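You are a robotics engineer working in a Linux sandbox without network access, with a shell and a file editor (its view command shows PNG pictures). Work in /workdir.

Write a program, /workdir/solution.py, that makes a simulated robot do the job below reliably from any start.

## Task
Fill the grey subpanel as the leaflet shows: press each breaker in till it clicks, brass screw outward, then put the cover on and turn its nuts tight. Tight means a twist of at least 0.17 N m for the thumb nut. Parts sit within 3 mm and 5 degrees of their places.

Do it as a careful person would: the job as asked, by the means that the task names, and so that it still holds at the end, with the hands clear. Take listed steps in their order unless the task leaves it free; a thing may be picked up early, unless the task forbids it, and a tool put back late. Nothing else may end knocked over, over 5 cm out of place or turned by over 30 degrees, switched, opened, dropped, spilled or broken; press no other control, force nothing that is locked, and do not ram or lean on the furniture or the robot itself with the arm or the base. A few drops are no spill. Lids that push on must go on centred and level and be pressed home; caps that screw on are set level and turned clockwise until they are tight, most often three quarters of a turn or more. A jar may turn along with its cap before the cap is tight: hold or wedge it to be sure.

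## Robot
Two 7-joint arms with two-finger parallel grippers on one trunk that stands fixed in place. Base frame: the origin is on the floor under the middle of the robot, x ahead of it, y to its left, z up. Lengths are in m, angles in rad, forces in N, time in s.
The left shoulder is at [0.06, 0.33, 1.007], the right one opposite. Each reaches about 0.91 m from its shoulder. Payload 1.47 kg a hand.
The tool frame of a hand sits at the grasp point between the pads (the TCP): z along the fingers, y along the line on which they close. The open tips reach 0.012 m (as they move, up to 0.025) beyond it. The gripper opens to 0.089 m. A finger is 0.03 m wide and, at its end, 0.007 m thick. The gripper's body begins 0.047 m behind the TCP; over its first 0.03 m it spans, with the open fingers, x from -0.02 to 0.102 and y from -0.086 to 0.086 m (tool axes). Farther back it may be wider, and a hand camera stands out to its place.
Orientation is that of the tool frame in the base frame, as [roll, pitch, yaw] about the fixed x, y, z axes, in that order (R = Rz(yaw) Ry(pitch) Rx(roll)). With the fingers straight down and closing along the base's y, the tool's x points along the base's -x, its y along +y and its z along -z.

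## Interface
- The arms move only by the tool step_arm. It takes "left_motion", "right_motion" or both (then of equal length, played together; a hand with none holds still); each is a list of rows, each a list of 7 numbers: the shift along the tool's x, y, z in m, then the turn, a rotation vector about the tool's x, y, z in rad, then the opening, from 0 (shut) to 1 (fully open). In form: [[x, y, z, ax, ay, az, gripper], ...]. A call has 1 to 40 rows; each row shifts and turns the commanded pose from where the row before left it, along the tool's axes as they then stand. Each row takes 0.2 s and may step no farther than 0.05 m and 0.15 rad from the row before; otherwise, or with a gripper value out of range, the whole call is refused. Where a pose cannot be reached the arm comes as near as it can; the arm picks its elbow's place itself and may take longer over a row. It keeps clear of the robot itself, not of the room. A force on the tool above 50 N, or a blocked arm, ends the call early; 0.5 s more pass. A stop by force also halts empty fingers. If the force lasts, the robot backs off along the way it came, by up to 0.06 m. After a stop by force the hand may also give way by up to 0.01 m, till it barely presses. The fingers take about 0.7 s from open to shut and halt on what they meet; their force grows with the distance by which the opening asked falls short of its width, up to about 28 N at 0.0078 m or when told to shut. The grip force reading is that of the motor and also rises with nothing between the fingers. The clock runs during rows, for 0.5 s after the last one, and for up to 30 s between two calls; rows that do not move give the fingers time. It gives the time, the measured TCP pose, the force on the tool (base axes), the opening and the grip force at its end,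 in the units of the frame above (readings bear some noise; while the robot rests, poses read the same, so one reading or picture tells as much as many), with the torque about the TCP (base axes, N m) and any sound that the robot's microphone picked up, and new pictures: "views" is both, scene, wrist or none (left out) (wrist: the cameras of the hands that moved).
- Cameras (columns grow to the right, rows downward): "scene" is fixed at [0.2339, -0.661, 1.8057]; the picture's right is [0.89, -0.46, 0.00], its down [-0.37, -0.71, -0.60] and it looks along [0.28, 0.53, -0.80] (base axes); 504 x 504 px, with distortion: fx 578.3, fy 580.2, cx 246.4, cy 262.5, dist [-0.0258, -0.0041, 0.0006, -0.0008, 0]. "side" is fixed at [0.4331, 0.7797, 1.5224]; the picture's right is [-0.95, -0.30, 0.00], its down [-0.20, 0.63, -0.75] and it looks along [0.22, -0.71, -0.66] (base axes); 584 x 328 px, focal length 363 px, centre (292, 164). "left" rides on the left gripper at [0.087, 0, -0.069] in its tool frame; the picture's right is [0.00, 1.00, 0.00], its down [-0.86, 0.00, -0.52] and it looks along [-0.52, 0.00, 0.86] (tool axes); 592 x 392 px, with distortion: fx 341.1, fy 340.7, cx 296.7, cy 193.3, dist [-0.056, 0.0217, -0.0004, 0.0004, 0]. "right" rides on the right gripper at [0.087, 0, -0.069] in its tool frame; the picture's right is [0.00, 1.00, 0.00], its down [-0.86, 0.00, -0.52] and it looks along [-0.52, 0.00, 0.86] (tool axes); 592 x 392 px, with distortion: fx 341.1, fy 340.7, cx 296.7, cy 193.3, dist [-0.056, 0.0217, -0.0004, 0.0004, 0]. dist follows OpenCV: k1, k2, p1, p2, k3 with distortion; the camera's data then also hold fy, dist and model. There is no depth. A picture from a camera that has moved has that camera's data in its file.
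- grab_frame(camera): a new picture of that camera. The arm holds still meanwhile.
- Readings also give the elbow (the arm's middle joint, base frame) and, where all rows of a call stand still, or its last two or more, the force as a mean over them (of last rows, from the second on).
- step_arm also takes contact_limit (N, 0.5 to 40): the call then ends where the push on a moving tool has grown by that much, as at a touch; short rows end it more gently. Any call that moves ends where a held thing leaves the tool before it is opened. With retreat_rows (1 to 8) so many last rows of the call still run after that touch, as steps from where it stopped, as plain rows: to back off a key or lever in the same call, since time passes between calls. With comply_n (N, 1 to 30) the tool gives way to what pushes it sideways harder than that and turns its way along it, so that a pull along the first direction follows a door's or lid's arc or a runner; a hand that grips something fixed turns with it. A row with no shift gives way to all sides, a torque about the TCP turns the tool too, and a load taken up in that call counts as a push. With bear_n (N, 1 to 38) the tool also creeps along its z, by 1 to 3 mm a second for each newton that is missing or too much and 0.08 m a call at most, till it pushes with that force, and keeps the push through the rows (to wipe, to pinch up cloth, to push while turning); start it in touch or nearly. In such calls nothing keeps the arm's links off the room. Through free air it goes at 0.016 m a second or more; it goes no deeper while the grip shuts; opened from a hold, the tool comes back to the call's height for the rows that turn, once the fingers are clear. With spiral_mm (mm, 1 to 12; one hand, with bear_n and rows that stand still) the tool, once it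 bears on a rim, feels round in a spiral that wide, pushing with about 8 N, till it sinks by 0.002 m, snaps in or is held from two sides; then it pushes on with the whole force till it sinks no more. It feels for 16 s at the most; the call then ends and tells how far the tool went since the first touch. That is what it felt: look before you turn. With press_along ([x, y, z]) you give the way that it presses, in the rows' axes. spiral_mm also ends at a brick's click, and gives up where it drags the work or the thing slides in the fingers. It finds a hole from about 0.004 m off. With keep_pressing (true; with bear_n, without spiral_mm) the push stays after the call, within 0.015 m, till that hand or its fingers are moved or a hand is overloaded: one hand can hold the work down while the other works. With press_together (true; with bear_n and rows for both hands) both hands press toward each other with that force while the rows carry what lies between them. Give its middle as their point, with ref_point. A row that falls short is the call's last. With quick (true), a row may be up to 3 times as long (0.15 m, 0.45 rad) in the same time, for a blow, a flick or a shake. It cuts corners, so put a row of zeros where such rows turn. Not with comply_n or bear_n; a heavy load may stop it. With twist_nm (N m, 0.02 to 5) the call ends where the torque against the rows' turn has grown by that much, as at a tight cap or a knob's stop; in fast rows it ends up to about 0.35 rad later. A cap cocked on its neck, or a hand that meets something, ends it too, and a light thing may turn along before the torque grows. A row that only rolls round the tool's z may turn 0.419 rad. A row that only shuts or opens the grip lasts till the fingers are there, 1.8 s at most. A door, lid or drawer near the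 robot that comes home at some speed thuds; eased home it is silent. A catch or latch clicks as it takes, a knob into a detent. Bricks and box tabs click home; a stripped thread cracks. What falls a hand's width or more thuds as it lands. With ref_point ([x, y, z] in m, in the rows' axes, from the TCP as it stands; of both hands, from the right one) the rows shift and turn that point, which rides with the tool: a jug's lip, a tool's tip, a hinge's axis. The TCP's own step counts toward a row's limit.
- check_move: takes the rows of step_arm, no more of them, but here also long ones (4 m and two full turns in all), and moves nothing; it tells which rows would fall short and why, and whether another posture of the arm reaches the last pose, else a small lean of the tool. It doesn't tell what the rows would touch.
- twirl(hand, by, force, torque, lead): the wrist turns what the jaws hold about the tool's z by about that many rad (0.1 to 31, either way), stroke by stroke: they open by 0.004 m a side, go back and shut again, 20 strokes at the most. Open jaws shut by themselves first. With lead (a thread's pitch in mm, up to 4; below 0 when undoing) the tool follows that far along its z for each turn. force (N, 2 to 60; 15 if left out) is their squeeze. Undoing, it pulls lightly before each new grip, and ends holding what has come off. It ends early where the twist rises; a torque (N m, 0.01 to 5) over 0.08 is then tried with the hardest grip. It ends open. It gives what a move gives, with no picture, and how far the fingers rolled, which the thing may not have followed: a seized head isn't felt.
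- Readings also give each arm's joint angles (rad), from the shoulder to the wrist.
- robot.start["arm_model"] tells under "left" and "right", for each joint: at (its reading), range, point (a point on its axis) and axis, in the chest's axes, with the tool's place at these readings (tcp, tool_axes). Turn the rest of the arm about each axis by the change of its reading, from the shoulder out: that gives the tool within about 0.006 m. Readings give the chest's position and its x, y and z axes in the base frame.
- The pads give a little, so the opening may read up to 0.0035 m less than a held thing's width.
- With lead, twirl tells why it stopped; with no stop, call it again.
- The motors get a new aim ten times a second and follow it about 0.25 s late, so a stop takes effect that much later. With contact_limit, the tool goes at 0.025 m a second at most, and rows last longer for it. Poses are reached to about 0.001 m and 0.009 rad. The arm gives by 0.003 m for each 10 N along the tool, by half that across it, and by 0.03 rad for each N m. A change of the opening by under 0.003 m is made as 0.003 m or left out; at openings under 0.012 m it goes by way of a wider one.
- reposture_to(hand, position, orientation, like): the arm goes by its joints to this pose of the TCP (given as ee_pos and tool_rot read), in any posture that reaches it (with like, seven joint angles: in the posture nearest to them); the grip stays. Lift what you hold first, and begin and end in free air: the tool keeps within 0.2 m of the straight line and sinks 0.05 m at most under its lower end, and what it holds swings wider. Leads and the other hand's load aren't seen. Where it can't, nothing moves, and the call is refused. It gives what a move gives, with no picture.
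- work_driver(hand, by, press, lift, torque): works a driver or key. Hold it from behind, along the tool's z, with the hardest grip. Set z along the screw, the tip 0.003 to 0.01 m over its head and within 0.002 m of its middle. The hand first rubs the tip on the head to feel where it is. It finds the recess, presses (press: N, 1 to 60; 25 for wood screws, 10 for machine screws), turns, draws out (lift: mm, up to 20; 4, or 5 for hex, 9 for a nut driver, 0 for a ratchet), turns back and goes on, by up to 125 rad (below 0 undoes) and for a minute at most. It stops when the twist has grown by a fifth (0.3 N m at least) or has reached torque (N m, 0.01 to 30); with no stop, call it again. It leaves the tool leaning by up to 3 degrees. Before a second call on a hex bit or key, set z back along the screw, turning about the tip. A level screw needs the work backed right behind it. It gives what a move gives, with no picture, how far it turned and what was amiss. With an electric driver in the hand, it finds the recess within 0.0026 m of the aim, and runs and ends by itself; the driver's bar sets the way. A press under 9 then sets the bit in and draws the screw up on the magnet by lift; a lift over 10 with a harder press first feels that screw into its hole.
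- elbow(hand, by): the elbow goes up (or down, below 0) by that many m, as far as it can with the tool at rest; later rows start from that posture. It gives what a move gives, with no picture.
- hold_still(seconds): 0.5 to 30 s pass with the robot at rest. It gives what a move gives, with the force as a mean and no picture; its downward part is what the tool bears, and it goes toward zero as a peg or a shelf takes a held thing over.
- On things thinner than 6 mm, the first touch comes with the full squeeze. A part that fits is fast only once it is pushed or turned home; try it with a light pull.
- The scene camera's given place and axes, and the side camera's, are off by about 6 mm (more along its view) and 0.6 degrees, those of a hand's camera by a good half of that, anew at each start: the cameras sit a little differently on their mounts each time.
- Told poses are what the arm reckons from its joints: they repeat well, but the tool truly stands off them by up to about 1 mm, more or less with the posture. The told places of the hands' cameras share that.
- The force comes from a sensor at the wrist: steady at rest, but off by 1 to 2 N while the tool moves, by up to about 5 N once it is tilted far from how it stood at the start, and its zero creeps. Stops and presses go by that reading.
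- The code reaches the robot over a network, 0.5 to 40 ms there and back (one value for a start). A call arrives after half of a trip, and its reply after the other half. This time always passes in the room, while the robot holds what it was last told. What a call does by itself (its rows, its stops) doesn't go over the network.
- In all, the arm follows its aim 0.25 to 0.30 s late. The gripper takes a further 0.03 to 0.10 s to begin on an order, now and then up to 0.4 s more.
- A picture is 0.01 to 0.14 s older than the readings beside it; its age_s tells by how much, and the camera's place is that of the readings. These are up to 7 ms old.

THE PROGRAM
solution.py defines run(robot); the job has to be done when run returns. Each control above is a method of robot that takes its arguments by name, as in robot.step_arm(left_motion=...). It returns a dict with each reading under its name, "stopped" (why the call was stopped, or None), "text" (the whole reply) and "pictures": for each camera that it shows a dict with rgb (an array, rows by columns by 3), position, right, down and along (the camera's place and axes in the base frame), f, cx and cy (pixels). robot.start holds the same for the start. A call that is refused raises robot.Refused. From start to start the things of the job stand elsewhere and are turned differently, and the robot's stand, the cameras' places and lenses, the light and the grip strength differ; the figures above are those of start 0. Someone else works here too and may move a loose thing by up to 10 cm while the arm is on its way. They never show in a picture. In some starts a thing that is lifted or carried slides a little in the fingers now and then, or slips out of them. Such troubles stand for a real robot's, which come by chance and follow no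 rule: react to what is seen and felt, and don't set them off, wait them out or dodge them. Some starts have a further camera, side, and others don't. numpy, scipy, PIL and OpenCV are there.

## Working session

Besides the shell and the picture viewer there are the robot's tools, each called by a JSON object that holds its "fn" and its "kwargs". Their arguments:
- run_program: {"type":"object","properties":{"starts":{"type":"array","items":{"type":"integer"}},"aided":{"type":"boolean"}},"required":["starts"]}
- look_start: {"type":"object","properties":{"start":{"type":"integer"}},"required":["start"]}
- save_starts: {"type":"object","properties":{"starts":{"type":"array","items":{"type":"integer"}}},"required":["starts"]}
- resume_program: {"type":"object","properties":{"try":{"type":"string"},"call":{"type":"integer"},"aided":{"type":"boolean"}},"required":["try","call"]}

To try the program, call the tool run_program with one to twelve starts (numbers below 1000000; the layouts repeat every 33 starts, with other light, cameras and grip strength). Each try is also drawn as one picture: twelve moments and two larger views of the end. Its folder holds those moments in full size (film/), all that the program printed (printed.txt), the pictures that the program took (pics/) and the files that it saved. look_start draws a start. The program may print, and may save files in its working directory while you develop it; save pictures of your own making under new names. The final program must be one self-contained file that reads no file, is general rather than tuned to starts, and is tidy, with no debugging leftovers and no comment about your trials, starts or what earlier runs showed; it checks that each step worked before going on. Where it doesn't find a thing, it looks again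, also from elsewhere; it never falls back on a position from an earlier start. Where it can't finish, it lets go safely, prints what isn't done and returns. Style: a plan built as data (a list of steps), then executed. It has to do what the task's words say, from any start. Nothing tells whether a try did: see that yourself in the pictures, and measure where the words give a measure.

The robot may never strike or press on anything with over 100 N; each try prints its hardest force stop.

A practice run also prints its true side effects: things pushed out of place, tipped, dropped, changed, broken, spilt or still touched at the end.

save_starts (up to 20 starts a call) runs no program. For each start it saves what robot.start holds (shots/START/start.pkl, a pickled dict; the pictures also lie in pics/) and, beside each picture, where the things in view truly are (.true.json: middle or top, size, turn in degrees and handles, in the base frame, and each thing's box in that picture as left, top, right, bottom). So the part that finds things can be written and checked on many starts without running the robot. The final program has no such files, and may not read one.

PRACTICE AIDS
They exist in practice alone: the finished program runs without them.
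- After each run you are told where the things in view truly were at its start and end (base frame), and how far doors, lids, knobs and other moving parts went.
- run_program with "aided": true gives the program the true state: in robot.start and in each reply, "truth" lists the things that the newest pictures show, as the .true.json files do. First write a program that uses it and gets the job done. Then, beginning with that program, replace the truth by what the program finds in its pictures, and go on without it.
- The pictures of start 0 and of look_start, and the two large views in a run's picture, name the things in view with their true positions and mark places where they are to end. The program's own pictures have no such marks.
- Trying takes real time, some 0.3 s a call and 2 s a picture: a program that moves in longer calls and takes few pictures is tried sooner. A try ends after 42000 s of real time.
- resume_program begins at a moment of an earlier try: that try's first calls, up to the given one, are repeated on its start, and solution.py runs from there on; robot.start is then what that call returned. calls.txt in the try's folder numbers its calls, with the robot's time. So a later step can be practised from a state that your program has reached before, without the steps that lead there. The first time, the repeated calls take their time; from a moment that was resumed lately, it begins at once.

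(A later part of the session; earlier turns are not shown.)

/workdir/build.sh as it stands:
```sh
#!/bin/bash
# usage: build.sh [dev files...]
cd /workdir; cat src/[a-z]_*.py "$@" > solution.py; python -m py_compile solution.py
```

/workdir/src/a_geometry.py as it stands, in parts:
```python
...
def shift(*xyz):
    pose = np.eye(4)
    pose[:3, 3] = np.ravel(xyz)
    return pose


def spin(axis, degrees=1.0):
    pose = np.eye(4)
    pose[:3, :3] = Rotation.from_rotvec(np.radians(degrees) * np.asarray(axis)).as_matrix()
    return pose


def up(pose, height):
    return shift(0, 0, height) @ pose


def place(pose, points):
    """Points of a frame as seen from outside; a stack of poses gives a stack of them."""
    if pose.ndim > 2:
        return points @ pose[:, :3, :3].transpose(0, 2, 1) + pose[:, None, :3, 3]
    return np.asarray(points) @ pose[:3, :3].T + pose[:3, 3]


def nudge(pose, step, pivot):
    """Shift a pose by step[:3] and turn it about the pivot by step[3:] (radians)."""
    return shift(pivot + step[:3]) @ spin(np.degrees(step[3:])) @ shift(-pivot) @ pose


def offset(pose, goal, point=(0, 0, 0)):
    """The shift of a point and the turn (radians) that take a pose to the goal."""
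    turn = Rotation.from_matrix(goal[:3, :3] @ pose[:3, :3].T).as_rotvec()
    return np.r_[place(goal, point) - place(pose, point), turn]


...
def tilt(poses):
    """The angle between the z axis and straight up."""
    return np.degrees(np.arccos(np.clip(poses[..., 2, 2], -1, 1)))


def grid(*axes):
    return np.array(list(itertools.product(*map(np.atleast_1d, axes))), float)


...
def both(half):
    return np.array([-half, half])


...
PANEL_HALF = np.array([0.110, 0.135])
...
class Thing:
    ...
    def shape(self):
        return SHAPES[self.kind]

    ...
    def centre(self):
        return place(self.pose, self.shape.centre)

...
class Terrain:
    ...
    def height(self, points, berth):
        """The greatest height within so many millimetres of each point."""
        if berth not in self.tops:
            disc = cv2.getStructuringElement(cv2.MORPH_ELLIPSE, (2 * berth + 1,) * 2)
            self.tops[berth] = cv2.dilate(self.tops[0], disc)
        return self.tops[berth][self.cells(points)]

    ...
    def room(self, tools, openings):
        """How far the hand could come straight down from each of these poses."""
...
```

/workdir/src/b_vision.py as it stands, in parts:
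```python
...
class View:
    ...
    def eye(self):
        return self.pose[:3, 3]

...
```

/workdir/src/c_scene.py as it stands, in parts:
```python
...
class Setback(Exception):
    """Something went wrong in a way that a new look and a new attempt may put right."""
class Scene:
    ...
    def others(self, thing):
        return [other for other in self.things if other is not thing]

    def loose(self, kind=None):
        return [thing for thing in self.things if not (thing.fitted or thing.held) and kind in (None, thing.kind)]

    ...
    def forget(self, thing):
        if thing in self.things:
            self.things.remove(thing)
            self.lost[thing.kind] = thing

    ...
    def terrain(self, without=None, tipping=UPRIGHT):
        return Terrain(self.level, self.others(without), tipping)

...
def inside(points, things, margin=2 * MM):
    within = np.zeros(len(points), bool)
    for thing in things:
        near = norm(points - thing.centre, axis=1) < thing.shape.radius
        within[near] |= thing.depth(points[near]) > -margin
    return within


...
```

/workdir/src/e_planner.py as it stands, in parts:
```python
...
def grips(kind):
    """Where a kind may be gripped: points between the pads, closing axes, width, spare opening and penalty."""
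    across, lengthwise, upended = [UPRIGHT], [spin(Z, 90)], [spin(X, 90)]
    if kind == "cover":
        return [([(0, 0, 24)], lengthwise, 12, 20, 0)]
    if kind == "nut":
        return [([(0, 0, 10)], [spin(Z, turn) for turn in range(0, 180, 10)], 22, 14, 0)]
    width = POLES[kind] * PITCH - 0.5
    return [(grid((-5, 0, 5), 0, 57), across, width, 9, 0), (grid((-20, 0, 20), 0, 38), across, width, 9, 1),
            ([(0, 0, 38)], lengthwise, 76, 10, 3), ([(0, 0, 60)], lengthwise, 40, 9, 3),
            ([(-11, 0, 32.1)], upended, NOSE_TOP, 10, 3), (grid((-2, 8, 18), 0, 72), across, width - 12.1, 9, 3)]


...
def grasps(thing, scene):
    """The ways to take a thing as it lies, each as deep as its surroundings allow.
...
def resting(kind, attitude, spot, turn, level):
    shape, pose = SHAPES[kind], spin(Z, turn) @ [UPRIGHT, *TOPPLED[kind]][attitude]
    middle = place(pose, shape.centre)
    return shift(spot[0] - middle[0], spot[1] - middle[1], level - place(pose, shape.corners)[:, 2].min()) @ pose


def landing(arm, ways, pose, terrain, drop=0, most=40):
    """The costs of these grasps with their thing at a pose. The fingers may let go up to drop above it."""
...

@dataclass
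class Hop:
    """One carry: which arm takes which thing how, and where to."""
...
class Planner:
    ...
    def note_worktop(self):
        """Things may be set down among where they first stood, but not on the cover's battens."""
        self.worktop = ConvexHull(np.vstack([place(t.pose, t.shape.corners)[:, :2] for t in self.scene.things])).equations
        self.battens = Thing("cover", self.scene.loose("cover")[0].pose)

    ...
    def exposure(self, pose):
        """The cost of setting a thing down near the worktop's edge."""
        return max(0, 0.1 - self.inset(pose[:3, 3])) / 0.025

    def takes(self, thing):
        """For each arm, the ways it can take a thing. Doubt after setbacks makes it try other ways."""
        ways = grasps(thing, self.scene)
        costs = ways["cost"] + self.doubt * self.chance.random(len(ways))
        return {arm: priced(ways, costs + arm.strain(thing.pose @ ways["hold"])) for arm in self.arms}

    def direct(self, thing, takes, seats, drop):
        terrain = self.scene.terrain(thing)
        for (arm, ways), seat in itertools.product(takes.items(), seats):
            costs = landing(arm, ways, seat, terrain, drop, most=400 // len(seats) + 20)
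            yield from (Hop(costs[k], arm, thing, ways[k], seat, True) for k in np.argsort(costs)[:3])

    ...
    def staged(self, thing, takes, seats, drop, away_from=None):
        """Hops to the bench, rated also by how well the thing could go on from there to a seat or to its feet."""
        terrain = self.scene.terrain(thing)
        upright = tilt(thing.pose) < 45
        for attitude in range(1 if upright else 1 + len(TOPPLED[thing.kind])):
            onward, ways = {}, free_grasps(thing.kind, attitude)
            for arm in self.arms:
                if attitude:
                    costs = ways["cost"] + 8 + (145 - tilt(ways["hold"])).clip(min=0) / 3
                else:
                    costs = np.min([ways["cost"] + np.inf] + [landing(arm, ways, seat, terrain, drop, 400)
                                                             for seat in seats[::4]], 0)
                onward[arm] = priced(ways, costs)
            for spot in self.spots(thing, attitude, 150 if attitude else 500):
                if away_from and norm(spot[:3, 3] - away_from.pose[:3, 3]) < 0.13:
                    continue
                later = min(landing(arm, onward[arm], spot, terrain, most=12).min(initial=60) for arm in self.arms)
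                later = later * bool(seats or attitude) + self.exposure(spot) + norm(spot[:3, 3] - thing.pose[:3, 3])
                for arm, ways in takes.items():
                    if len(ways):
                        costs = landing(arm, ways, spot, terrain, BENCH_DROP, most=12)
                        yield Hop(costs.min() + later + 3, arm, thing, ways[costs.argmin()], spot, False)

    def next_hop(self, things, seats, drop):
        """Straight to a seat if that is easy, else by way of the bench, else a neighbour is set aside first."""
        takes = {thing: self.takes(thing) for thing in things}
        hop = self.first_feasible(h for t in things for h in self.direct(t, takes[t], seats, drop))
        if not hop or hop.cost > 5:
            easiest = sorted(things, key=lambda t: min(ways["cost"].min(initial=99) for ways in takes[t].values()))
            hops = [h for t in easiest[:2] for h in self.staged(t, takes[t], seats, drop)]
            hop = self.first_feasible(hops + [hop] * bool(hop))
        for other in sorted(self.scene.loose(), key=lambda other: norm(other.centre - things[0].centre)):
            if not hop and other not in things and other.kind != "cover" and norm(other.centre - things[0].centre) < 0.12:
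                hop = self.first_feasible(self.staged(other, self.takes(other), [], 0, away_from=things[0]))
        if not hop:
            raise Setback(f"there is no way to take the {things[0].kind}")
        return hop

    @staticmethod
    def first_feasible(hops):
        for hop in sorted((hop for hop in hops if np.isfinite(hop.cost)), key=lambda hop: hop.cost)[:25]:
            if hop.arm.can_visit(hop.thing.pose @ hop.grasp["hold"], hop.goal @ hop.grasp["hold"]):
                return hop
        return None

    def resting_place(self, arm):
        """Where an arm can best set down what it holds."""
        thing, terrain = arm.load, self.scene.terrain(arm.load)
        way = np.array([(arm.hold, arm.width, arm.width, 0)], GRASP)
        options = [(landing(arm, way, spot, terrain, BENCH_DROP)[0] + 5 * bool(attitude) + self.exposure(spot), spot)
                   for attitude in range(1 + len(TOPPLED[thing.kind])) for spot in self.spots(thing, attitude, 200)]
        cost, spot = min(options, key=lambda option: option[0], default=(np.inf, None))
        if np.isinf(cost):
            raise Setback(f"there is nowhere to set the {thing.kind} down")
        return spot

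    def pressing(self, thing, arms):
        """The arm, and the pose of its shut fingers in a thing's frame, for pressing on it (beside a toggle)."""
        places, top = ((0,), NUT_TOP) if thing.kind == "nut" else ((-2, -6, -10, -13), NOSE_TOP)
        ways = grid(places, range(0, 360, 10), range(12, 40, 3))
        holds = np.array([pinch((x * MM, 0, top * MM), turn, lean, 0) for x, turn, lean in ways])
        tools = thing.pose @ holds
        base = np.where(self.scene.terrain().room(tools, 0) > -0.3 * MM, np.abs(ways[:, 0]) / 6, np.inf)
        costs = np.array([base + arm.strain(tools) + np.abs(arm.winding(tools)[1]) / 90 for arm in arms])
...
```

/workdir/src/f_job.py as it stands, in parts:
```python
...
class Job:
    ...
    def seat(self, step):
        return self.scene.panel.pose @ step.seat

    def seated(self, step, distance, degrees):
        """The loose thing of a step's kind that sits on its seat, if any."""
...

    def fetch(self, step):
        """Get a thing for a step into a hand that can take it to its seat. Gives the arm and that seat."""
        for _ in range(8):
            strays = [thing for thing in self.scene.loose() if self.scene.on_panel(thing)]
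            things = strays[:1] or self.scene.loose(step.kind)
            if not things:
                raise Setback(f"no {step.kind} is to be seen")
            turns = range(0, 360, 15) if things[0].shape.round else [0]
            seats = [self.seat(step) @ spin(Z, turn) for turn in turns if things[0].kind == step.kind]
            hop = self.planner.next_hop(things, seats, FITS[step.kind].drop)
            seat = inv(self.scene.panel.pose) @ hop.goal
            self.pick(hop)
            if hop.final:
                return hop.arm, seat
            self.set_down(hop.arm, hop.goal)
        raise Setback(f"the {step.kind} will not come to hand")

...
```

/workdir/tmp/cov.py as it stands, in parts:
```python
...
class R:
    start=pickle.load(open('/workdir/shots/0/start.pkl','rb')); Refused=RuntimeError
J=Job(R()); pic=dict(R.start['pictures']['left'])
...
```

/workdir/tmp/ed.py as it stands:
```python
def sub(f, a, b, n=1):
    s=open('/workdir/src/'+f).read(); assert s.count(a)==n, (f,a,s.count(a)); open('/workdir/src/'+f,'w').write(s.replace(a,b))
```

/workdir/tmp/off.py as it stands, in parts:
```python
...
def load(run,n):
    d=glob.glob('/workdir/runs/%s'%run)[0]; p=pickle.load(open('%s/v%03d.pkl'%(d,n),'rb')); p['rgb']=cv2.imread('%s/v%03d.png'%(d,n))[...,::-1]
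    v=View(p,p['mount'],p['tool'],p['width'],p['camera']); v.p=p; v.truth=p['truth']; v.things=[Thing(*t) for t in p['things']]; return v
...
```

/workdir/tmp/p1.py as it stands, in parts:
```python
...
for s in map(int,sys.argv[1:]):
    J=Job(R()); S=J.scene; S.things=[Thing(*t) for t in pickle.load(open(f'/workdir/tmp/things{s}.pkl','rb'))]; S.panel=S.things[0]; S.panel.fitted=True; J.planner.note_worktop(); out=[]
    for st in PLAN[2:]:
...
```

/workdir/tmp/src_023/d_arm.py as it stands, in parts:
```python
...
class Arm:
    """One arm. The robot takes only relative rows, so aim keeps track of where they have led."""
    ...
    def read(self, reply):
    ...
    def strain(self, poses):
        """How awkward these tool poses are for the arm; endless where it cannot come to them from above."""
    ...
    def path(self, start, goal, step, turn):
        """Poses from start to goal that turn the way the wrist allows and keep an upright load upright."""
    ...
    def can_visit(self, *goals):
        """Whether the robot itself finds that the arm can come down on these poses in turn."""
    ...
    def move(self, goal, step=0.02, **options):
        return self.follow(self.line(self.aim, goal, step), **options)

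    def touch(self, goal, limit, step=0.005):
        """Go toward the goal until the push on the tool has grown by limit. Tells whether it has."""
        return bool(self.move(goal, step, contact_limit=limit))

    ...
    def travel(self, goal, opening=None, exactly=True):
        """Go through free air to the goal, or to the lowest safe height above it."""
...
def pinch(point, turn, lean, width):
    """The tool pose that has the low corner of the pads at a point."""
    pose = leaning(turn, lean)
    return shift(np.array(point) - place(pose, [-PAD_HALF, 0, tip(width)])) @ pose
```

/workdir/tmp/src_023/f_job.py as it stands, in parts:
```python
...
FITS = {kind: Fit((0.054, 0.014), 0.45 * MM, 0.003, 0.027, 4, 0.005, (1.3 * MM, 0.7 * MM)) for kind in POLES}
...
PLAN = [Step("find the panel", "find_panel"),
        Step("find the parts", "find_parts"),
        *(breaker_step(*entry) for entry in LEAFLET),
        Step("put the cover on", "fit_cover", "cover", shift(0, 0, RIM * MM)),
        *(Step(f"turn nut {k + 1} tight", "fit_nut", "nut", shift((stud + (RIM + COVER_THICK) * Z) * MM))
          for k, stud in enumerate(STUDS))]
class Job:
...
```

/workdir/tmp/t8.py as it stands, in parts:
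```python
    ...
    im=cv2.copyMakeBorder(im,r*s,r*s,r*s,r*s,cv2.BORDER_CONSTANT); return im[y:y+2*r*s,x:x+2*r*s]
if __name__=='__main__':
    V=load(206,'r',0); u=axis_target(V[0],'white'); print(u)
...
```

```bash
cd /workdir && python - <<'E'
import pkgutil; print(sorted(m.name for m in pkgutil.iter_modules() if 'site-packages' in getattr(m.module_finder,'path','') or 'dist-packages' in getattr(m.module_finder,'path','')))
E
./build.sh; cat > tmp/mc.py <<'E'
import sys,pickle,time
sys.path.insert(0,'/workdir'); from solution import *
np.set_printoptions(precision=0,suppress=True,linewidth=170)
class R:
    start=pickle.load(open('/workdir/shots/0/start.pkl','rb')); Refused=RuntimeError
    def check_move(s,**k): return {}
Arm.get_ready=lambda a:None
def make(seed,where,nut=False):
    rng=np.random.default_rng(seed); s=200+seed%10
    J=Job(R()); S=J.scene; S.things=[Thing(*t) for t in pickle.load(open(f'/workdir/tmp/things{s}.pkl','rb'))]; S.panel=S.things[0]; S.panel.fitted=True; J.planner.note_worktop()
    k=int(rng.integers(16,20) if nut else rng.integers(2,15))
    for st in PLAN[2:k]:
        t=rng.choice(S.loose(st.kind)); t.pose=J.seat(st); t.fitted=True
    st=PLAN[k]; t=rng.choice(S.loose(st.kind)); c0=t.centre; T=S.terrain(t); att=int(rng.choice([0,0,1,2,3,3] if nut else [0,0,1,1,1,2,2,2,3,4,5]))
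    for i in range(2000):
        if where=='panel': spot=S.panel.centre[:2]+rng.uniform(-1,1,2)*PANEL_HALF; level=S.level+0.0226
        else: spot=(c0+(J.seat(st)[:3,3]-c0)*rng.random())[:2]+rng.normal(size=2)*0.04; level=S.level
        pose=resting(t.kind,att,spot,rng.uniform(0,360),level); P=place(pose,t.shape.points)
        if spot[0]>0.51 and abs(spot[1])<0.49 and (P[:,2]-T.height(P,0)).min()>-0.0012: break
    else: return None
    t.pose=pose; return J,st,t,att
def solve(J,st,t):
    out=[]
    for i in range(6):
        turns=range(0,360,15) if st.kind=='nut' else [0]
        try: h=J.planner.next_hop([t],[J.seat(st)@spin(Z,a) for a in turns],FITS[st.kind].drop)
        except Setback: return out+['FAIL']
        if not isinstance(h,Hop): out.append('drag%s c%.0f'%(h.way[:2]*1000,h.cost)); t.pose=shift(h.way)@t.pose; continue
        out.append('%s%s%s w%.0f c%.0f'%('' if h.thing is t else 'ASIDE ',h.arm.name[0],'F' if h.final else '>%.0f'%tilt(h.goal),h.grasp['width']*1e3,h.cost)); h.thing.pose=h.goal
        if h.final: return out
    return out+['FAIL long']
if __name__=='__main__':
  for seed in (range(int(sys.argv[2]),int(sys.argv[3])) if len(sys.argv)==4 else map(int,sys.argv[2].split(','))):
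    m=make(seed,sys.argv[1],sys.argv[1]=='nut')
    if not m: continue
    J,st,t,att=m; t0=time.time(); c=t.centre*1000; yaw=np.degrees(np.arctan2(t.pose[1,0],t.pose[0,0])); o=solve(J,st,t)
    print(seed,PLAN.index(st),t.kind,'att',att,c,'yaw%.0f'%yaw,' | '.join(o),'%.0fs'%(time.time()-t0),flush=True)
E
export OMP_NUM_THREADS=1 OPENBLAS_NUM_THREADS=1; (timeout 550 python tmp/mc.py bench 0 60 > tmp/o1.txt 2>&1 &) ; timeout 550 python tmp/mc.py panel 0 60 > tmp/o2.txt 2>&1; cat tmp/o1.txt; echo; cat tmp/o2.txt
```

```text
['OpenGL', 'PIL', 'absl', 'etils', 'fsspec', 'glfw', 'importlib_resources', 'mujoco', 'numpy', 'scipy', 'typing_extensions', 'zipp']
0 13 white att 3 [ 646. -430.  778.] yaw-49 r>90 w25 c18 | rF w25 c18 10s
1 8 red att 0 [ 680. -361.  775.] yaw22 rF w25 c4 1s
2 12 blue att 1 [ 692. -193.  752.] yaw156 FAIL 5s
3 12 blue att 0 [ 701. -215.  775.] yaw155 rF w25 c2 1s
4 11 blue att 1 [ 679. -260.  752.] yaw-180 r>90 w76 c27 | rF w40 c25 7s
5 10 blue att 1 [ 720. -208.  752.] yaw16 r>90 w76 c27 | r>0 w76 c24 | rF w25 c1 8s
6 7 red att 1 [ 797. -215.  752.] yaw163 ASIDE r>0 w25 c4 | r>90 w76 c32 | l>0 w76 c26 | lF w25 c1 15s
7 14 white att 1 [ 671. -270.  752.] yaw13 rF w40 c25 4s
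8 11 blue att 2 [ 646. -248.  752.] yaw39 r>90 w76 c26 | r>90 w76 c27 | r>90 w76 c26 | r>90 w76 c26 | r>90 w76 c27 | r>90 w76 c27 | FAIL long 25s
9 7 red att 2 [ 813. -220.  752.] yaw3 r>90 w64 c40 | r>0 w76 c28 | rF w25 c1 10s
10 12 blue att 4 [ 637. -350.  778.] yaw153 r>90 w25 c18 | r>90 w25 c18 | r>90 w25 c18 | r>90 w25 c18 | r>90 w25 c18 | r>90 w25 c18 | FAIL long 29s
11 3 double att 3 [593. 214. 778.] yaw-136 lF w50 c17 9s
12 9 blue att 1 [ 718. -228.  752.] yaw163 r>90 w64 c31 | r>90 w76 c27 | r>0 w76 c29 | rF w25 c3 13s
13 13 white att 0 [ 756. -239.  775.] yaw-174 r>0 w25 c6 | rF w25 c2 3s
14 3 double att 2 [545. 369. 765.] yaw11 l>0 w76 c26 | lF w50 c1 6s
15 14 white att 2 [ 638. -321.  752.] yaw165 r>0 w76 c26 | rF w25 c3 5s
16 9 blue att 2 [ 667. -267.  752.] yaw-127 r>90 w64 c31 | l>0 w76 c26 | lF w25 c2 10s
17 11 blue att 0 [ 660. -277.  775.] yaw2 rF w40 c6 2s
18 13 white att 5 [ 577. -292.  773.] yaw147 r>90 w25 c29 | r>90 w25 c18 | r>90 w25 c18 | r>90 w25 c18 | r>90 w25 c18 | r>90 w25 c18 | FAIL long 29s
19 9 blue att 4 [ 647. -249.  778.] yaw-166 r>90 w25 c19 | r>90 w25 c18 | r>90 w25 c18 | r>90 w25 c18 | r>90 w25 c18 | r>90 w25 c18 | FAIL long 29s
20 13 white att 1 [ 662. -422.  752.] yaw-110 r>90 w76 c27 | r>0 w76 c25 | rF w25 c2 8s
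21 5 red att 2 [ 737. -307.  752.] yaw75 r>90 w64 c42 | l>90 w64 c27 | l>0 w76 c27 | lF w25 c2 13s
22 12 blue att 0 [ 696. -268.  775.] yaw152 rF w25 c3 1s
23 2 main att 2 [581. 261. 765.] yaw-89 lF w40 c31 6s
24 6 red att 3 [ 622. -212.  778.] yaw-102 r>90 w25 c18 | r>90 w25 c18 | r>90 w25 c18 | r>90 w25 c18 | r>90 w25 c18 | r>90 w25 c18 | FAIL long 30s
25 8 red att 1 [ 836. -317.  752.] yaw-65 r>90 w76 c39 | l>90 w64 c27 | l>90 w76 c27 | l>90 w76 c27 | l>90 w76 c27 | l>90 w76 c27 | FAIL long 28s
26 13 white att 3 [ 726. -219.  778.] yaw-160 r>90 w25 c18 | r>90 w25 c18 | r>90 w25 c18 | r>90 w25 c18 | r>90 w25 c18 | r>90 w25 c18 | FAIL long 26s
27 2 main att 2 [543. 332. 765.] yaw-36 l>90 w76 c27 | l>0 w76 c26 | lF w50 c1 10s
28 10 blue att 0 [ 635. -303.  775.] yaw-18 rF w25 c4 1s
29 14 white att 0 [ 708. -344.  775.] yaw8 rF w25 c5 2s
30 3 double att 3 [630. 182. 778.] yaw55 lF w50 c17 5s
31 9 blue att 0 [ 634. -288.  775.] yaw-57 rF w25 c3 1s
32 13 white att 2 [ 700. -351.  752.] yaw-141 r>90 w64 c27 | r>0 w76 c25 | rF w25 c2 8s
33 13 white att 2 [ 644. -220.  752.] yaw73 r>90 w64 c27 | r>0 w76 c25 | rF w25 c2 8s
34 2 main att 0 [593. 273. 775.] yaw-24 lF w50 c5 1s
35 3 double att 4 [527. 262. 778.] yaw0 l>90 w50 c19 | l>90 w50 c19 | l>90 w50 c19 | l>90 w50 c19 | l>90 w50 c19 | l>90 w50 c19 | FAIL long 33s
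36 6 red att 1 [ 635. -196.  752.] yaw118 ASIDE r>0 w25 c4 | ASIDE r>0 w25 c4 | r>90 w64 c35 | r>90 w64 c27 | r>90 w64 c27 | r>0 w76 c27 | FAIL long 29s
37 4 double att 2 [552. 161. 765.] yaw-133 l>90 w64 c27 | l>90 w76 c26 | l>90 w76 c26 | l>90 w76 c26 | l>90 w76 c26 | l>90 w76 c26 | FAIL long 29s
38 5 red att 1 [ 626. -202.  752.] yaw177 r>90 w76 c31 | lF w40 c26 9s
39 14 white att 2 [ 770. -301.  752.] yaw-157 r>90 w64 c27 | r>0 w76 c26 | rF w25 c3 8s
40 9 blue att 0 [ 590. -197.  775.] yaw109 rF w25 c3 1s
41 10 blue att 4 [ 694. -179.  778.] yaw-9 r>90 w25 c20 | rF w25 c18 9s
42 3 double att 2 [608. 316. 765.] yaw-121 l>0 w76 c26 | lF w50 c2 5s
43 8 red att 0 [579.  22. 775.] yaw-89 rF w25 c3 1s
44 10 blue att 5 [ 731. -226.  773.] yaw-58 r>90 w25 c37 | lF w25 c18 9s
45 14 white att 2 [ 674. -261.  752.] yaw-68 r>90 w64 c27 | r>0 w76 c26 | rF w25 c3 8s
46 8 red att 1 [ 640. -209.  752.] yaw-180 ASIDE r>0 w25 c4 | l>90 w76 c30 | l>90 w76 c27 | l>90 w76 c27 | l>90 w76 c27 | l>90 w76 c27 | FAIL long 27s

0 13 white att 3 [623. -19. 801.] yaw87 r>90 w25 c19 | rF w25 c18 10s
1 8 red att 0 [649. -74. 798.] yaw-90 rF w25 c3 1s
3 12 blue att 0 [808. -47. 798.] yaw89 rF w40 c6 2s
5 10 blue att 1 [ 675. -104.  775.] yaw-109 ASIDE r>0 w22 c4 | FAIL 10s
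6 7 red att 1 [651. -24. 775.] yaw-4 l>90 w64 c29 | l>0 w76 c25 | lF w25 c1 11s
9 7 red att 2 [652. -98. 775.] yaw100 ASIDE r>0 w25 c4 | ASIDE r>0 w22 c4 | FAIL 14s
10 12 blue att 4 [622.  47. 801.] yaw-91 l>90 w25 c18 | l>90 w25 c19 | l>90 w25 c18 | l>90 w25 c18 | l>90 w25 c19 | l>90 w25 c18 | FAIL long 28s
11 3 double att 3 [711. -50. 801.] yaw-147 rF w50 c19 8s
12 9 blue att 1 [ 669. -104.  775.] yaw68 r>90 w64 c29 | r>0 w76 c28 | rF w25 c3 10s
13 13 white att 0 [624. -87. 798.] yaw-94 lF w25 c2 1s
14 3 double att 2 [752. -68. 788.] yaw-124 l>90 w76 c28 | l>90 w76 c26 | l>90 w76 c26 | l>90 w76 c26 | l>90 w76 c26 | l>90 w76 c26 | FAIL long 29s
16 9 blue att 2 [666. -99. 775.] yaw161 l>90 w64 c28 | l>0 w76 c26 | lF w25 c2 9s
17 11 blue att 0 [672. -49. 798.] yaw4 rF w25 c6 2s
18 13 white att 5 [ 679. -135.  795.] yaw-0 r>165 w25 c50 | r>90 w25 c29 | r>90 w25 c18 | r>90 w25 c18 | r>90 w25 c18 | r>90 w25 c18 | FAIL long 29s
19 9 blue att 4 [ 679. -121.  801.] yaw-179 r>90 w25 c19 | r>90 w25 c18 | r>90 w25 c19 | r>90 w25 c18 | r>90 w25 c18 | r>90 w25 c18 | FAIL long 31s
21 5 red att 2 [644. -31. 775.] yaw92 l>90 w76 c27 | l>90 w76 c27 | l>90 w76 c27 | l>90 w76 c27 | l>90 w76 c27 | l>90 w76 c27 | FAIL long 25s
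22 12 blue att 0 [706.  95. 798.] yaw180 rF w25 c4 1s
23 2 main att 2 [ 747. -109.  788.] yaw41 lF w40 c25 5s
24 6 red att 3 [647. -86. 801.] yaw52 r>90 w25 c19 | r>90 w25 c18 | r>90 w25 c18 | r>90 w25 c18 | r>90 w25 c18 | r>90 w25 c18 | FAIL long 31s
25 8 red att 1 [664. -63. 775.] yaw-80 r>90 w64 c30 | rF w40 c26 9s
26 13 white att 3 [621.  -8. 801.] yaw91 l>90 w25 c19 | l>90 w25 c18 | l>90 w25 c18 | l>90 w25 c18 | l>90 w25 c18 | l>90 w25 c18 | FAIL long 29s
27 2 main att 2 [695. -97. 788.] yaw-50 l>90 w64 c29 | l>0 w76 c26 | lF w50 c1 9s
28 10 blue att 0 [673. -92. 798.] yaw-170 rF w25 c1 1s
29 14 white att 0 [805. -33. 798.] yaw-92 lF w40 c8 2s
30 3 double att 3 [769.  -8. 801.] yaw-42 l>90 w50 c21 | lF w50 c17 10s
31 9 blue att 0 [667. -64. 798.] yaw7 lF w25 c3 1s
34 2 main att 0 [753.  25. 798.] yaw103 lF w50 c2 1s
35 3 double att 4 [734.  11. 801.] yaw37 l>90 w50 c21 | l>90 w50 c19 | l>90 w50 c19 | l>90 w50 c19 | l>90 w50 c19 | l>90 w50 c19 | FAIL long 33s
36 6 red att 1 [666. -92. 775.] yaw174 l>90 w64 c30 | l>0 w76 c27 | lF w25 c3 9s
37 4 double att 2 [760. -80. 788.] yaw47 rF w40 c27 4s
38 5 red att 1 [655. -45. 775.] yaw74 l>90 w76 c29 | lF w40 c26 9s
40 9 blue att 0 [ 643. -107.  798.] yaw133 rF w25 c4 1s
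41 10 blue att 4 [ 655. -101.  801.] yaw-44 rF w25 c17 5s
42 3 double att 2 [702. -83. 788.] yaw-160 l>90 w76 c27 | l>90 w76 c26 | l>90 w76 c26 | l>90 w76 c26 | l>90 w76 c26 | l>90 w76 c26 | FAIL long 28s
43 8 red att 0 [667. -69. 798.] yaw152 lF w25 c3 1s
44 10 blue att 5 [649. -95. 795.] yaw124 l>90 w25 c29 | l>90 w25 c18 | l>90 w25 c18 | l>90 w25 c18 | l>90 w25 c18 | l>90 w25 c18 | FAIL long 29s
46 8 red att 1 [676. -94. 775.] yaw-103 rF w40 c27 4s
47 3 double att 2 [677. -92. 788.] yaw-51 l>90 w64 c28 | l>90 w76 c26 | l>90 w76 c26 | l>90 w76 c26 | l>90 w76 c26 | l>90 w76 c26 | FAIL long 30s
48 3 double att 2 [762.  55. 788.] yaw110 l>90 w76 c26 | l>90 w76 c26 | l>90 w76 c26 | l>90 w76 c26 | l>90 w76 c26 | l>90 w76 c26 | FAIL long 30s
49 2 main att 1 [734. -40. 788.] yaw-135 l>0 w76 c27 | lF w50 c2 5s
50 12 blue att 4 [621. -72. 801.] yaw-92 r>90 w25 c18 | r>90 w25 c18 | r>90 w25 c18 | r>90 w25 c18 | r>90 w25 c18 | r>90 w25 c18 | FAIL long 27s
51 6 red att 1 [671. -41. 775.] yaw-24 r>0 w40 c34 | rF w25 c2 5s
```

```bash
cd /workdir && python - <<'E'
exec(open('/workdir/tmp/ed.py').read())
sub('e_planner.py','''costs = ways["cost"] + 8 + (145 - tilt(ways["hold"])).clip(min=0) / 3''','''costs = ways["cost"] + 30 + (145 - tilt(ways["hold"])).clip(min=0) / 2''')
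sub('e_planner.py','''                later = min(landing(arm, onward[arm], spot, terrain, most=12).min(initial=60) for arm in self.arms)
                later = later * bool(seats or attitude) + self.exposure(spot) + norm(spot[:3, 3] - thing.pose[:3, 3])
''','''                later = min(landing(arm, onward[arm], spot, terrain, most=12).min(initial=np.inf if seats or attitude else 0)
                            for arm in self.arms)
                later += self.exposure(spot) + norm(spot[:3, 3] - thing.pose[:3, 3])
''')
sub('e_planner.py','''            costs = landing(arm, ways, seat, terrain, drop, most=400 // len(seats) + 20)
''','''            costs = landing(arm, ways, seat, terrain, drop, most=400 // len(seats) + 20) + 10 * (tilt(thing.pose) > 45)
''')
sub('e_planner.py','''    def takes(self, thing):
        """For each arm, the ways it can take a thing. Doubt after setbacks makes it try other ways."""
        ways = grasps(thing, self.scene)
''','''    def takes(self, thing, without=()):
        """For each arm, the ways it can take a thing. Doubt after setbacks makes it try other ways."""
        scene = copy.copy(self.scene)
        scene.things = [thing, *(other for other in scene.others(thing) if other not in without)]
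        ways = grasps(thing, scene)
''')
s=open('src/e_planner.py').read()
a=s.index('    def next_hop('); b=s.index('    @staticmethod\n    def first_feasible')
s=s[:a]+'''    def next_hop(self, things, seats, drop):
        """Straight to a seat if that is easy, else by way of the bench, else a neighbour is set aside first."""
        takes = {thing: self.takes(thing) for thing in things}
        hop = self.first_feasible(h for t in things for h in self.direct(t, takes[t], seats, drop))
        if not hop or hop.cost > 5:
            easiest = sorted(things, key=lambda thing: cheapest(takes[thing]))
            hops = [h for t in easiest[:2] for h in self.staged(t, takes[t], seats, drop)]
            hop = self.first_feasible(hops + [hop] * bool(hop))
        return hop or self.making_room(things[0])

    def making_room(self, thing):
        """A hop that takes away a neighbour which keeps the hand from a thing, if there is one."""
        near = sorted((other for other in self.scene.loose() if other is not thing and other.kind != "cover"),
                      key=lambda other: norm(other.centre - thing.centre))[:5]
        for count in range(len(near) + 1):
            if np.isfinite(cheapest(self.takes(thing, near[:count]))):
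                return count and self.first_feasible(self.staged(near[count - 1], self.takes(near[count - 1]), [], 0, thing))
        return None

    def drag(self, thing):
        """The arm, the pose of its shut fingers on a thing's top, and the way to draw it to where it can be taken."""
        whole, rest = self.scene.terrain(), self.scene.terrain(thing)
        spots = thing.centre + grid(*[np.linspace(-0.6, 0.6, 7) * thing.shape.radius] * 2, 0)
        spots[:, 2] = whole.height(spots, 1)
        rims = spots[:, None] + grid(both(0.003), both(0.003), 0)
        spots = spots[(whole.height(rims, 0) > np.maximum(spots[:, 2:] - 0.007, rest.height(rims, 0))).all(1)]
        hands = np.array([pinch(np.zeros(3), *angles, 0) for angles in grid(range(0, 360, 15), range(5, 58, 10))])
        tools = np.array([shift(spot) @ hands for spot in spots]).reshape(-1, 4, 4)
        base = np.repeat(norm((spots - thing.centre)[:, :2], axis=1) / 0.01, len(hands))
        base[whole.room(tools, 0) < -0.003] = np.inf
        points, options = thing.points, []
        for turn, length in grid(range(0, 360, 30), (0.02, 0.05)):
            way = place(spin(Z, turn), X) * length
            moved = Thing(thing.kind, shift(way) @ thing.pose)
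            sunk = [(rest.height(points + part * way, 0) > points[:, 2] + 0.003).mean() for part in (0, 0.3, 0.6, 1)]
            hemmed = (rest.height(moved.points, 25) > points[:, 2].min() + 0.01).mean()
            later = min(40, cheapest(self.takes(moved, [thing]))) + 300 * (max(sunk) - sunk[0]) + 10 * hemmed
            later += self.exposure(moved.pose) + self.doubt * self.chance.random()
            for arm in self.arms:
                costs = base + (arm.strain(tools) + arm.strain(shift(way) @ tools)) / 4
                best = np.argsort(costs)[:200]
                free = np.all([rest.room(shift(part * way) @ tools[best], 0) > 0.004 for part in (0, 0.5, 1)], 0)
                options += [(later + costs[k], arm, tools[k], way) for k in best[free][:1] if np.isfinite(costs[k])]
        for _, arm, tool, way in sorted(options, key=lambda option: option[0]):
            if arm.can_visit(tool, shift(way) @ tool):
                return arm, tool, way
        raise Setback(f"there is no way to take the {thing.kind}")

'''+s[b:]
s=s.replace('''@dataclass
class Hop:''','''def cheapest(takes):
    return min(ways["cost"].min(initial=np.inf) for ways in takes.values())


@dataclass
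class Hop:''')
open('src/e_planner.py','w').write(s)
sub('e_planner.py','''        return [([(0, 0, 10)], [spin(Z, turn) for turn in range(0, 180, 10)], 22, 14, 0)]
''','''        return [([(0, 0, 10)], [spin(Z, turn) for turn in range(0, 180, 10)], 22, 14, 0),
                ([(0, 0, 10)], [spin(Z, turn) @ shift(0.012, 0, 0) for turn in range(0, 360, 20)], 22, 14, 3)]
''')
sub('f_job.py','''            seat = inv(self.scene.panel.pose) @ hop.goal
''','''            if not hop:
                self.drag(things[0])
                raise Setback(f"the {things[0].kind} had to be drawn clear")
            seat = inv(self.scene.panel.pose) @ hop.goal
''')
sub('f_job.py','''    def fetch(self, step):''','''    def drag(self, thing):
        """Draw a thing along under the shut finger tips."""
        arm, tool, way = self.planner.drag(thing)
        self.focus = thing.centre + way / 2
        arm.travel(tool, 0)
        self.scene.forget(thing)
        if arm.touch(up(tool, -0.008), 3) and (arm.pose - tool)[2, 3] < 0.008:
            arm.move(up(arm.pose, -0.002))
            arm.touch(shift(way) @ arm.aim, 12)

    def fetch(self, step):''')
E
./build.sh; cat > tmp/phys.py <<'E'
# my own rough physical model, for plausible resting poses after a fall
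import mujoco, numpy as np
from scipy.spatial.transform import Rotation
def fall(S,thing,vel,spinv,mu=0.6,T=2.0):
    assets={}; bodies=''; free=[]
    for i,t in enumerate(S.things):
        for k,sol in enumerate(t.shape.solids): assets[f'{t.kind}{k}']='<mesh name="%s%d" vertex="%s"/>'%(t.kind,k,' '.join('%.5f'%x for x in sol.ravel()))
        q=Rotation.from_matrix(t.pose[:3,:3]).as_quat()[[3,0,1,2]]; loose=t is thing or (not t.fitted and t.kind!='cover' and np.linalg.norm((t.centre-thing.centre)[:2])<0.2)
        pos=t.pose[:3,3].copy()
        if loose and t is not thing: pos[2]=S.level+0.0001
        dens={'nut':7000,'cover':2000}.get(t.kind,900)
        bodies+='<body pos="%s" quat="%s">%s%s</body>'%(' '.join(map(str,pos)),' '.join(map(str,q)),'<freejoint/>'*loose,''.join('<geom type="mesh" mesh="%s%d" density="%d"/>'%(t.kind,k,dens) for k in range(len(t.shape.solids))))
        if loose: free.append(t)
    m=mujoco.MjModel.from_xml_string('<mujoco><option timestep="0.001" cone="elliptic"><flag multiccd="enable"/></option><default><geom friction="%f 0.002 0.0001" solref="0.005 0.7"/></default><asset>%s</asset><worldbody><geom type="box" pos="1 0 %f" size="0.503 0.5 0.02"/>%s</worldbody></mujoco>'%(mu,''.join(assets.values()),S.level-0.02,bodies))
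    d=mujoco.MjData(m); k=free.index(thing); d.qvel[6*k:6*k+6]=np.r_[vel,spinv]
    mujoco.mj_step(m,d,int(T*1000))
    for k,t in enumerate(free):
        p=np.eye(4); p[:3,3]=d.qpos[7*k:7*k+3]; p[:3,:3]=Rotation.from_quat(d.qpos[7*k+3:7*k+7][[1,2,3,0]]).as_matrix(); t.pose=p
E
cat > tmp/mc.py <<'E'
import sys,pickle,time
sys.path.insert(0,'/workdir'); from solution import *
from phys import fall
np.set_printoptions(precision=0,suppress=True,linewidth=170)
class R:
    start=pickle.load(open('/workdir/shots/0/start.pkl','rb')); Refused=RuntimeError
    def check_move(s,**k): return {}
Arm.get_ready=lambda a:None
def make(seed,where):
    rng=np.random.default_rng(seed); s=200+seed%10
    J=Job(R()); S=J.scene; S.things=[Thing(*t) for t in pickle.load(open(f'/workdir/tmp/things{s}.pkl','rb'))]; S.panel=S.things[0]; S.panel.fitted=True; J.planner.note_worktop()
    k=int(rng.integers(16,20) if where=='nut' else 15 if where=='cover' else rng.integers(2,15))
    for st in PLAN[2:k]:
        t=rng.choice(S.loose(st.kind)); t.pose=J.seat(st); t.fitted=True
    st=PLAN[k]; t=rng.choice(S.loose(st.kind)); seat=J.seat(st); way=offset(t.pose,seat); way[2]=0
    if where=='nut': way[3:]=0
    u=rng.uniform(0.6,1.1) if where=='panel' else rng.uniform(-0.1,0.6) if where=='bench' else rng.uniform(-0.1,1.1); moving=0<u<1
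    t.pose=nudge(t.pose,way*np.clip(u,0,1),t.pose[:3,3]); t.pose[2,3]=S.level+0.1; t.pose=nudge(t.pose,np.r_[0,0,0,rng.normal(size=3)*0.04],t.centre)
    fall(S,t,way[:3]/norm(way[:3])*0.13*moving+rng.normal(size=3)*0.03,rng.normal(size=3)*(4 if where=='nut' else 0.7))
    return J,st,t
def solve(J,st,t):
    out=[]; S=J.scene
    if t.centre[2]<0.7: return ['FLOOR']
    for i in range(8):
        turns=range(0,360,15) if st.kind=='nut' else [0]
        if J.seated(st,.003,3.5): return out+['seated']
        try:
            h=J.planner.next_hop([t],[J.seat(st)@spin(Z,a) for a in turns],FITS[st.kind].drop)
            if not h:
                a,tool,way=J.planner.drag(t); out.append('drag%s'%(way[:2]*1000)); p=t.pose
                for n in range(10):
                    q=shift(way*(n+1)/10)@p; P=place(q,t.shape.points)
                    if inside(P,S.others(t),-0.001).mean()>inside(place(p,t.shape.points),S.others(t),-0.001).mean()+0.01: out[-1]+='blocked%d'%n; break
                    t.pose=q
                t.pose=up(t.pose,0.001); fall(S,t,np.zeros(3),np.zeros(3),T=1); out[-1]+='>%.0f'%tilt(t.pose); J.planner.doubt+=0.7; continue
        except Setback: return out+['FAIL']
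        out.append('%s%s%s w%.0f c%.0f'%('' if h.thing is t else 'ASIDE ',h.arm.name[0],'F' if h.final else '>%.0f'%tilt(h.goal),h.grasp['width']*1e3,h.cost)); h.thing.pose=h.goal
        if h.final: return out
    return out+['FAIL long']
if __name__=='__main__':
  for seed in (range(int(sys.argv[2]),int(sys.argv[3])) if len(sys.argv)==4 else map(int,sys.argv[2].split(','))):
    J,st,t=make(seed,sys.argv[1]); t0=time.time(); c=t.centre*1000; up_=t.pose[2,:3]*10; tl=tilt(t.pose); o=solve(J,st,t)
    print(seed,PLAN.index(st),t.kind,c,'tilt%.0f'%tl,up_,' | '.join(o),'%.0fs'%(time.time()-t0),flush=True)
E
export OMP_NUM_THREADS=1 OPENBLAS_NUM_THREADS=1; (timeout 550 python tmp/mc.py bench 0 80 > tmp/o1.txt 2>&1 &) ; timeout 550 python tmp/mc.py panel 0 80 > tmp/o2.txt 2>&1; cat tmp/o1.txt; echo; cat tmp/o2.txt
```

```text
Traceback (most recent call last):
  File "/workdir/tmp/mc.py", line 42, in <module>
    J,st,t=make(seed,sys.argv[1]); t0=time.time(); c=t.centre*1000; up_=t.pose[2,:3]*10; tl=tilt(t.pose); o=solve(J,st,t)
           ~~~~^^^^^^^^^^^^^^^^^^
  File "/workdir/tmp/mc.py", line 19, in make
    fall(S,t,way[:3]/norm(way[:3])*0.13*moving+rng.normal(size=3)*0.03,rng.normal(size=3)*(4 if where=='nut' else 0.7))
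    ~~~~^^^^^^^^^^^^^^^^^^^^^^^^^^^^^^^^^^^^^^^^^^^^^^^^^^^^^^^^^^^^^^^^^^^^^^^^^^^^^^^^^^^^^^^^^^^^^^^^^^^^^^^^^^^^^^^
  File "/workdir/tmp/phys.py", line 12, in fall
    bodies+='<body pos="%s" quat="%s">%s%s</body>'%(' '.join(map(str,pos)),' '.join(map(str,q)),'<freejoint/>'*loose,''.join('<geom type="mesh" mesh="%s%d" density="%d"/>'%(t.kind,k,dens) for k in range(len(t.shape.solids))))
                                                                                                ~~~~~~~~~~~~~~^~~~~~
TypeError: can't multiply sequence by non-int of type 'numpy.bool'

Traceback (most recent call last):
  File "/workdir/tmp/mc.py", line 42, in <module>
    J,st,t=make(seed,sys.argv[1]); t0=time.time(); c=t.centre*1000; up_=t.pose[2,:3]*10; tl=tilt(t.pose); o=solve(J,st,t)
           ~~~~^^^^^^^^^^^^^^^^^^
  File "/workdir/tmp/mc.py", line 19, in make
    fall(S,t,way[:3]/norm(way[:3])*0.13*moving+rng.normal(size=3)*0.03,rng.normal(size=3)*(4 if where=='nut' else 0.7))
    ~~~~^^^^^^^^^^^^^^^^^^^^^^^^^^^^^^^^^^^^^^^^^^^^^^^^^^^^^^^^^^^^^^^^^^^^^^^^^^^^^^^^^^^^^^^^^^^^^^^^^^^^^^^^^^^^^^^
  File "/workdir/tmp/phys.py", line 12, in fall
    bodies+='<body pos="%s" quat="%s">%s%s</body>'%(' '.join(map(str,pos)),' '.join(map(str,q)),'<freejoint/>'*loose,''.join('<geom type="mesh" mesh="%s%d" density="%d"/>'%(t.kind,k,dens) for k in range(len(t.shape.solids))))
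                                                                                                ~~~~~~~~~~~~~~^~~~~~
TypeError: can't multiply sequence by non-int of type 'numpy.bool'
```

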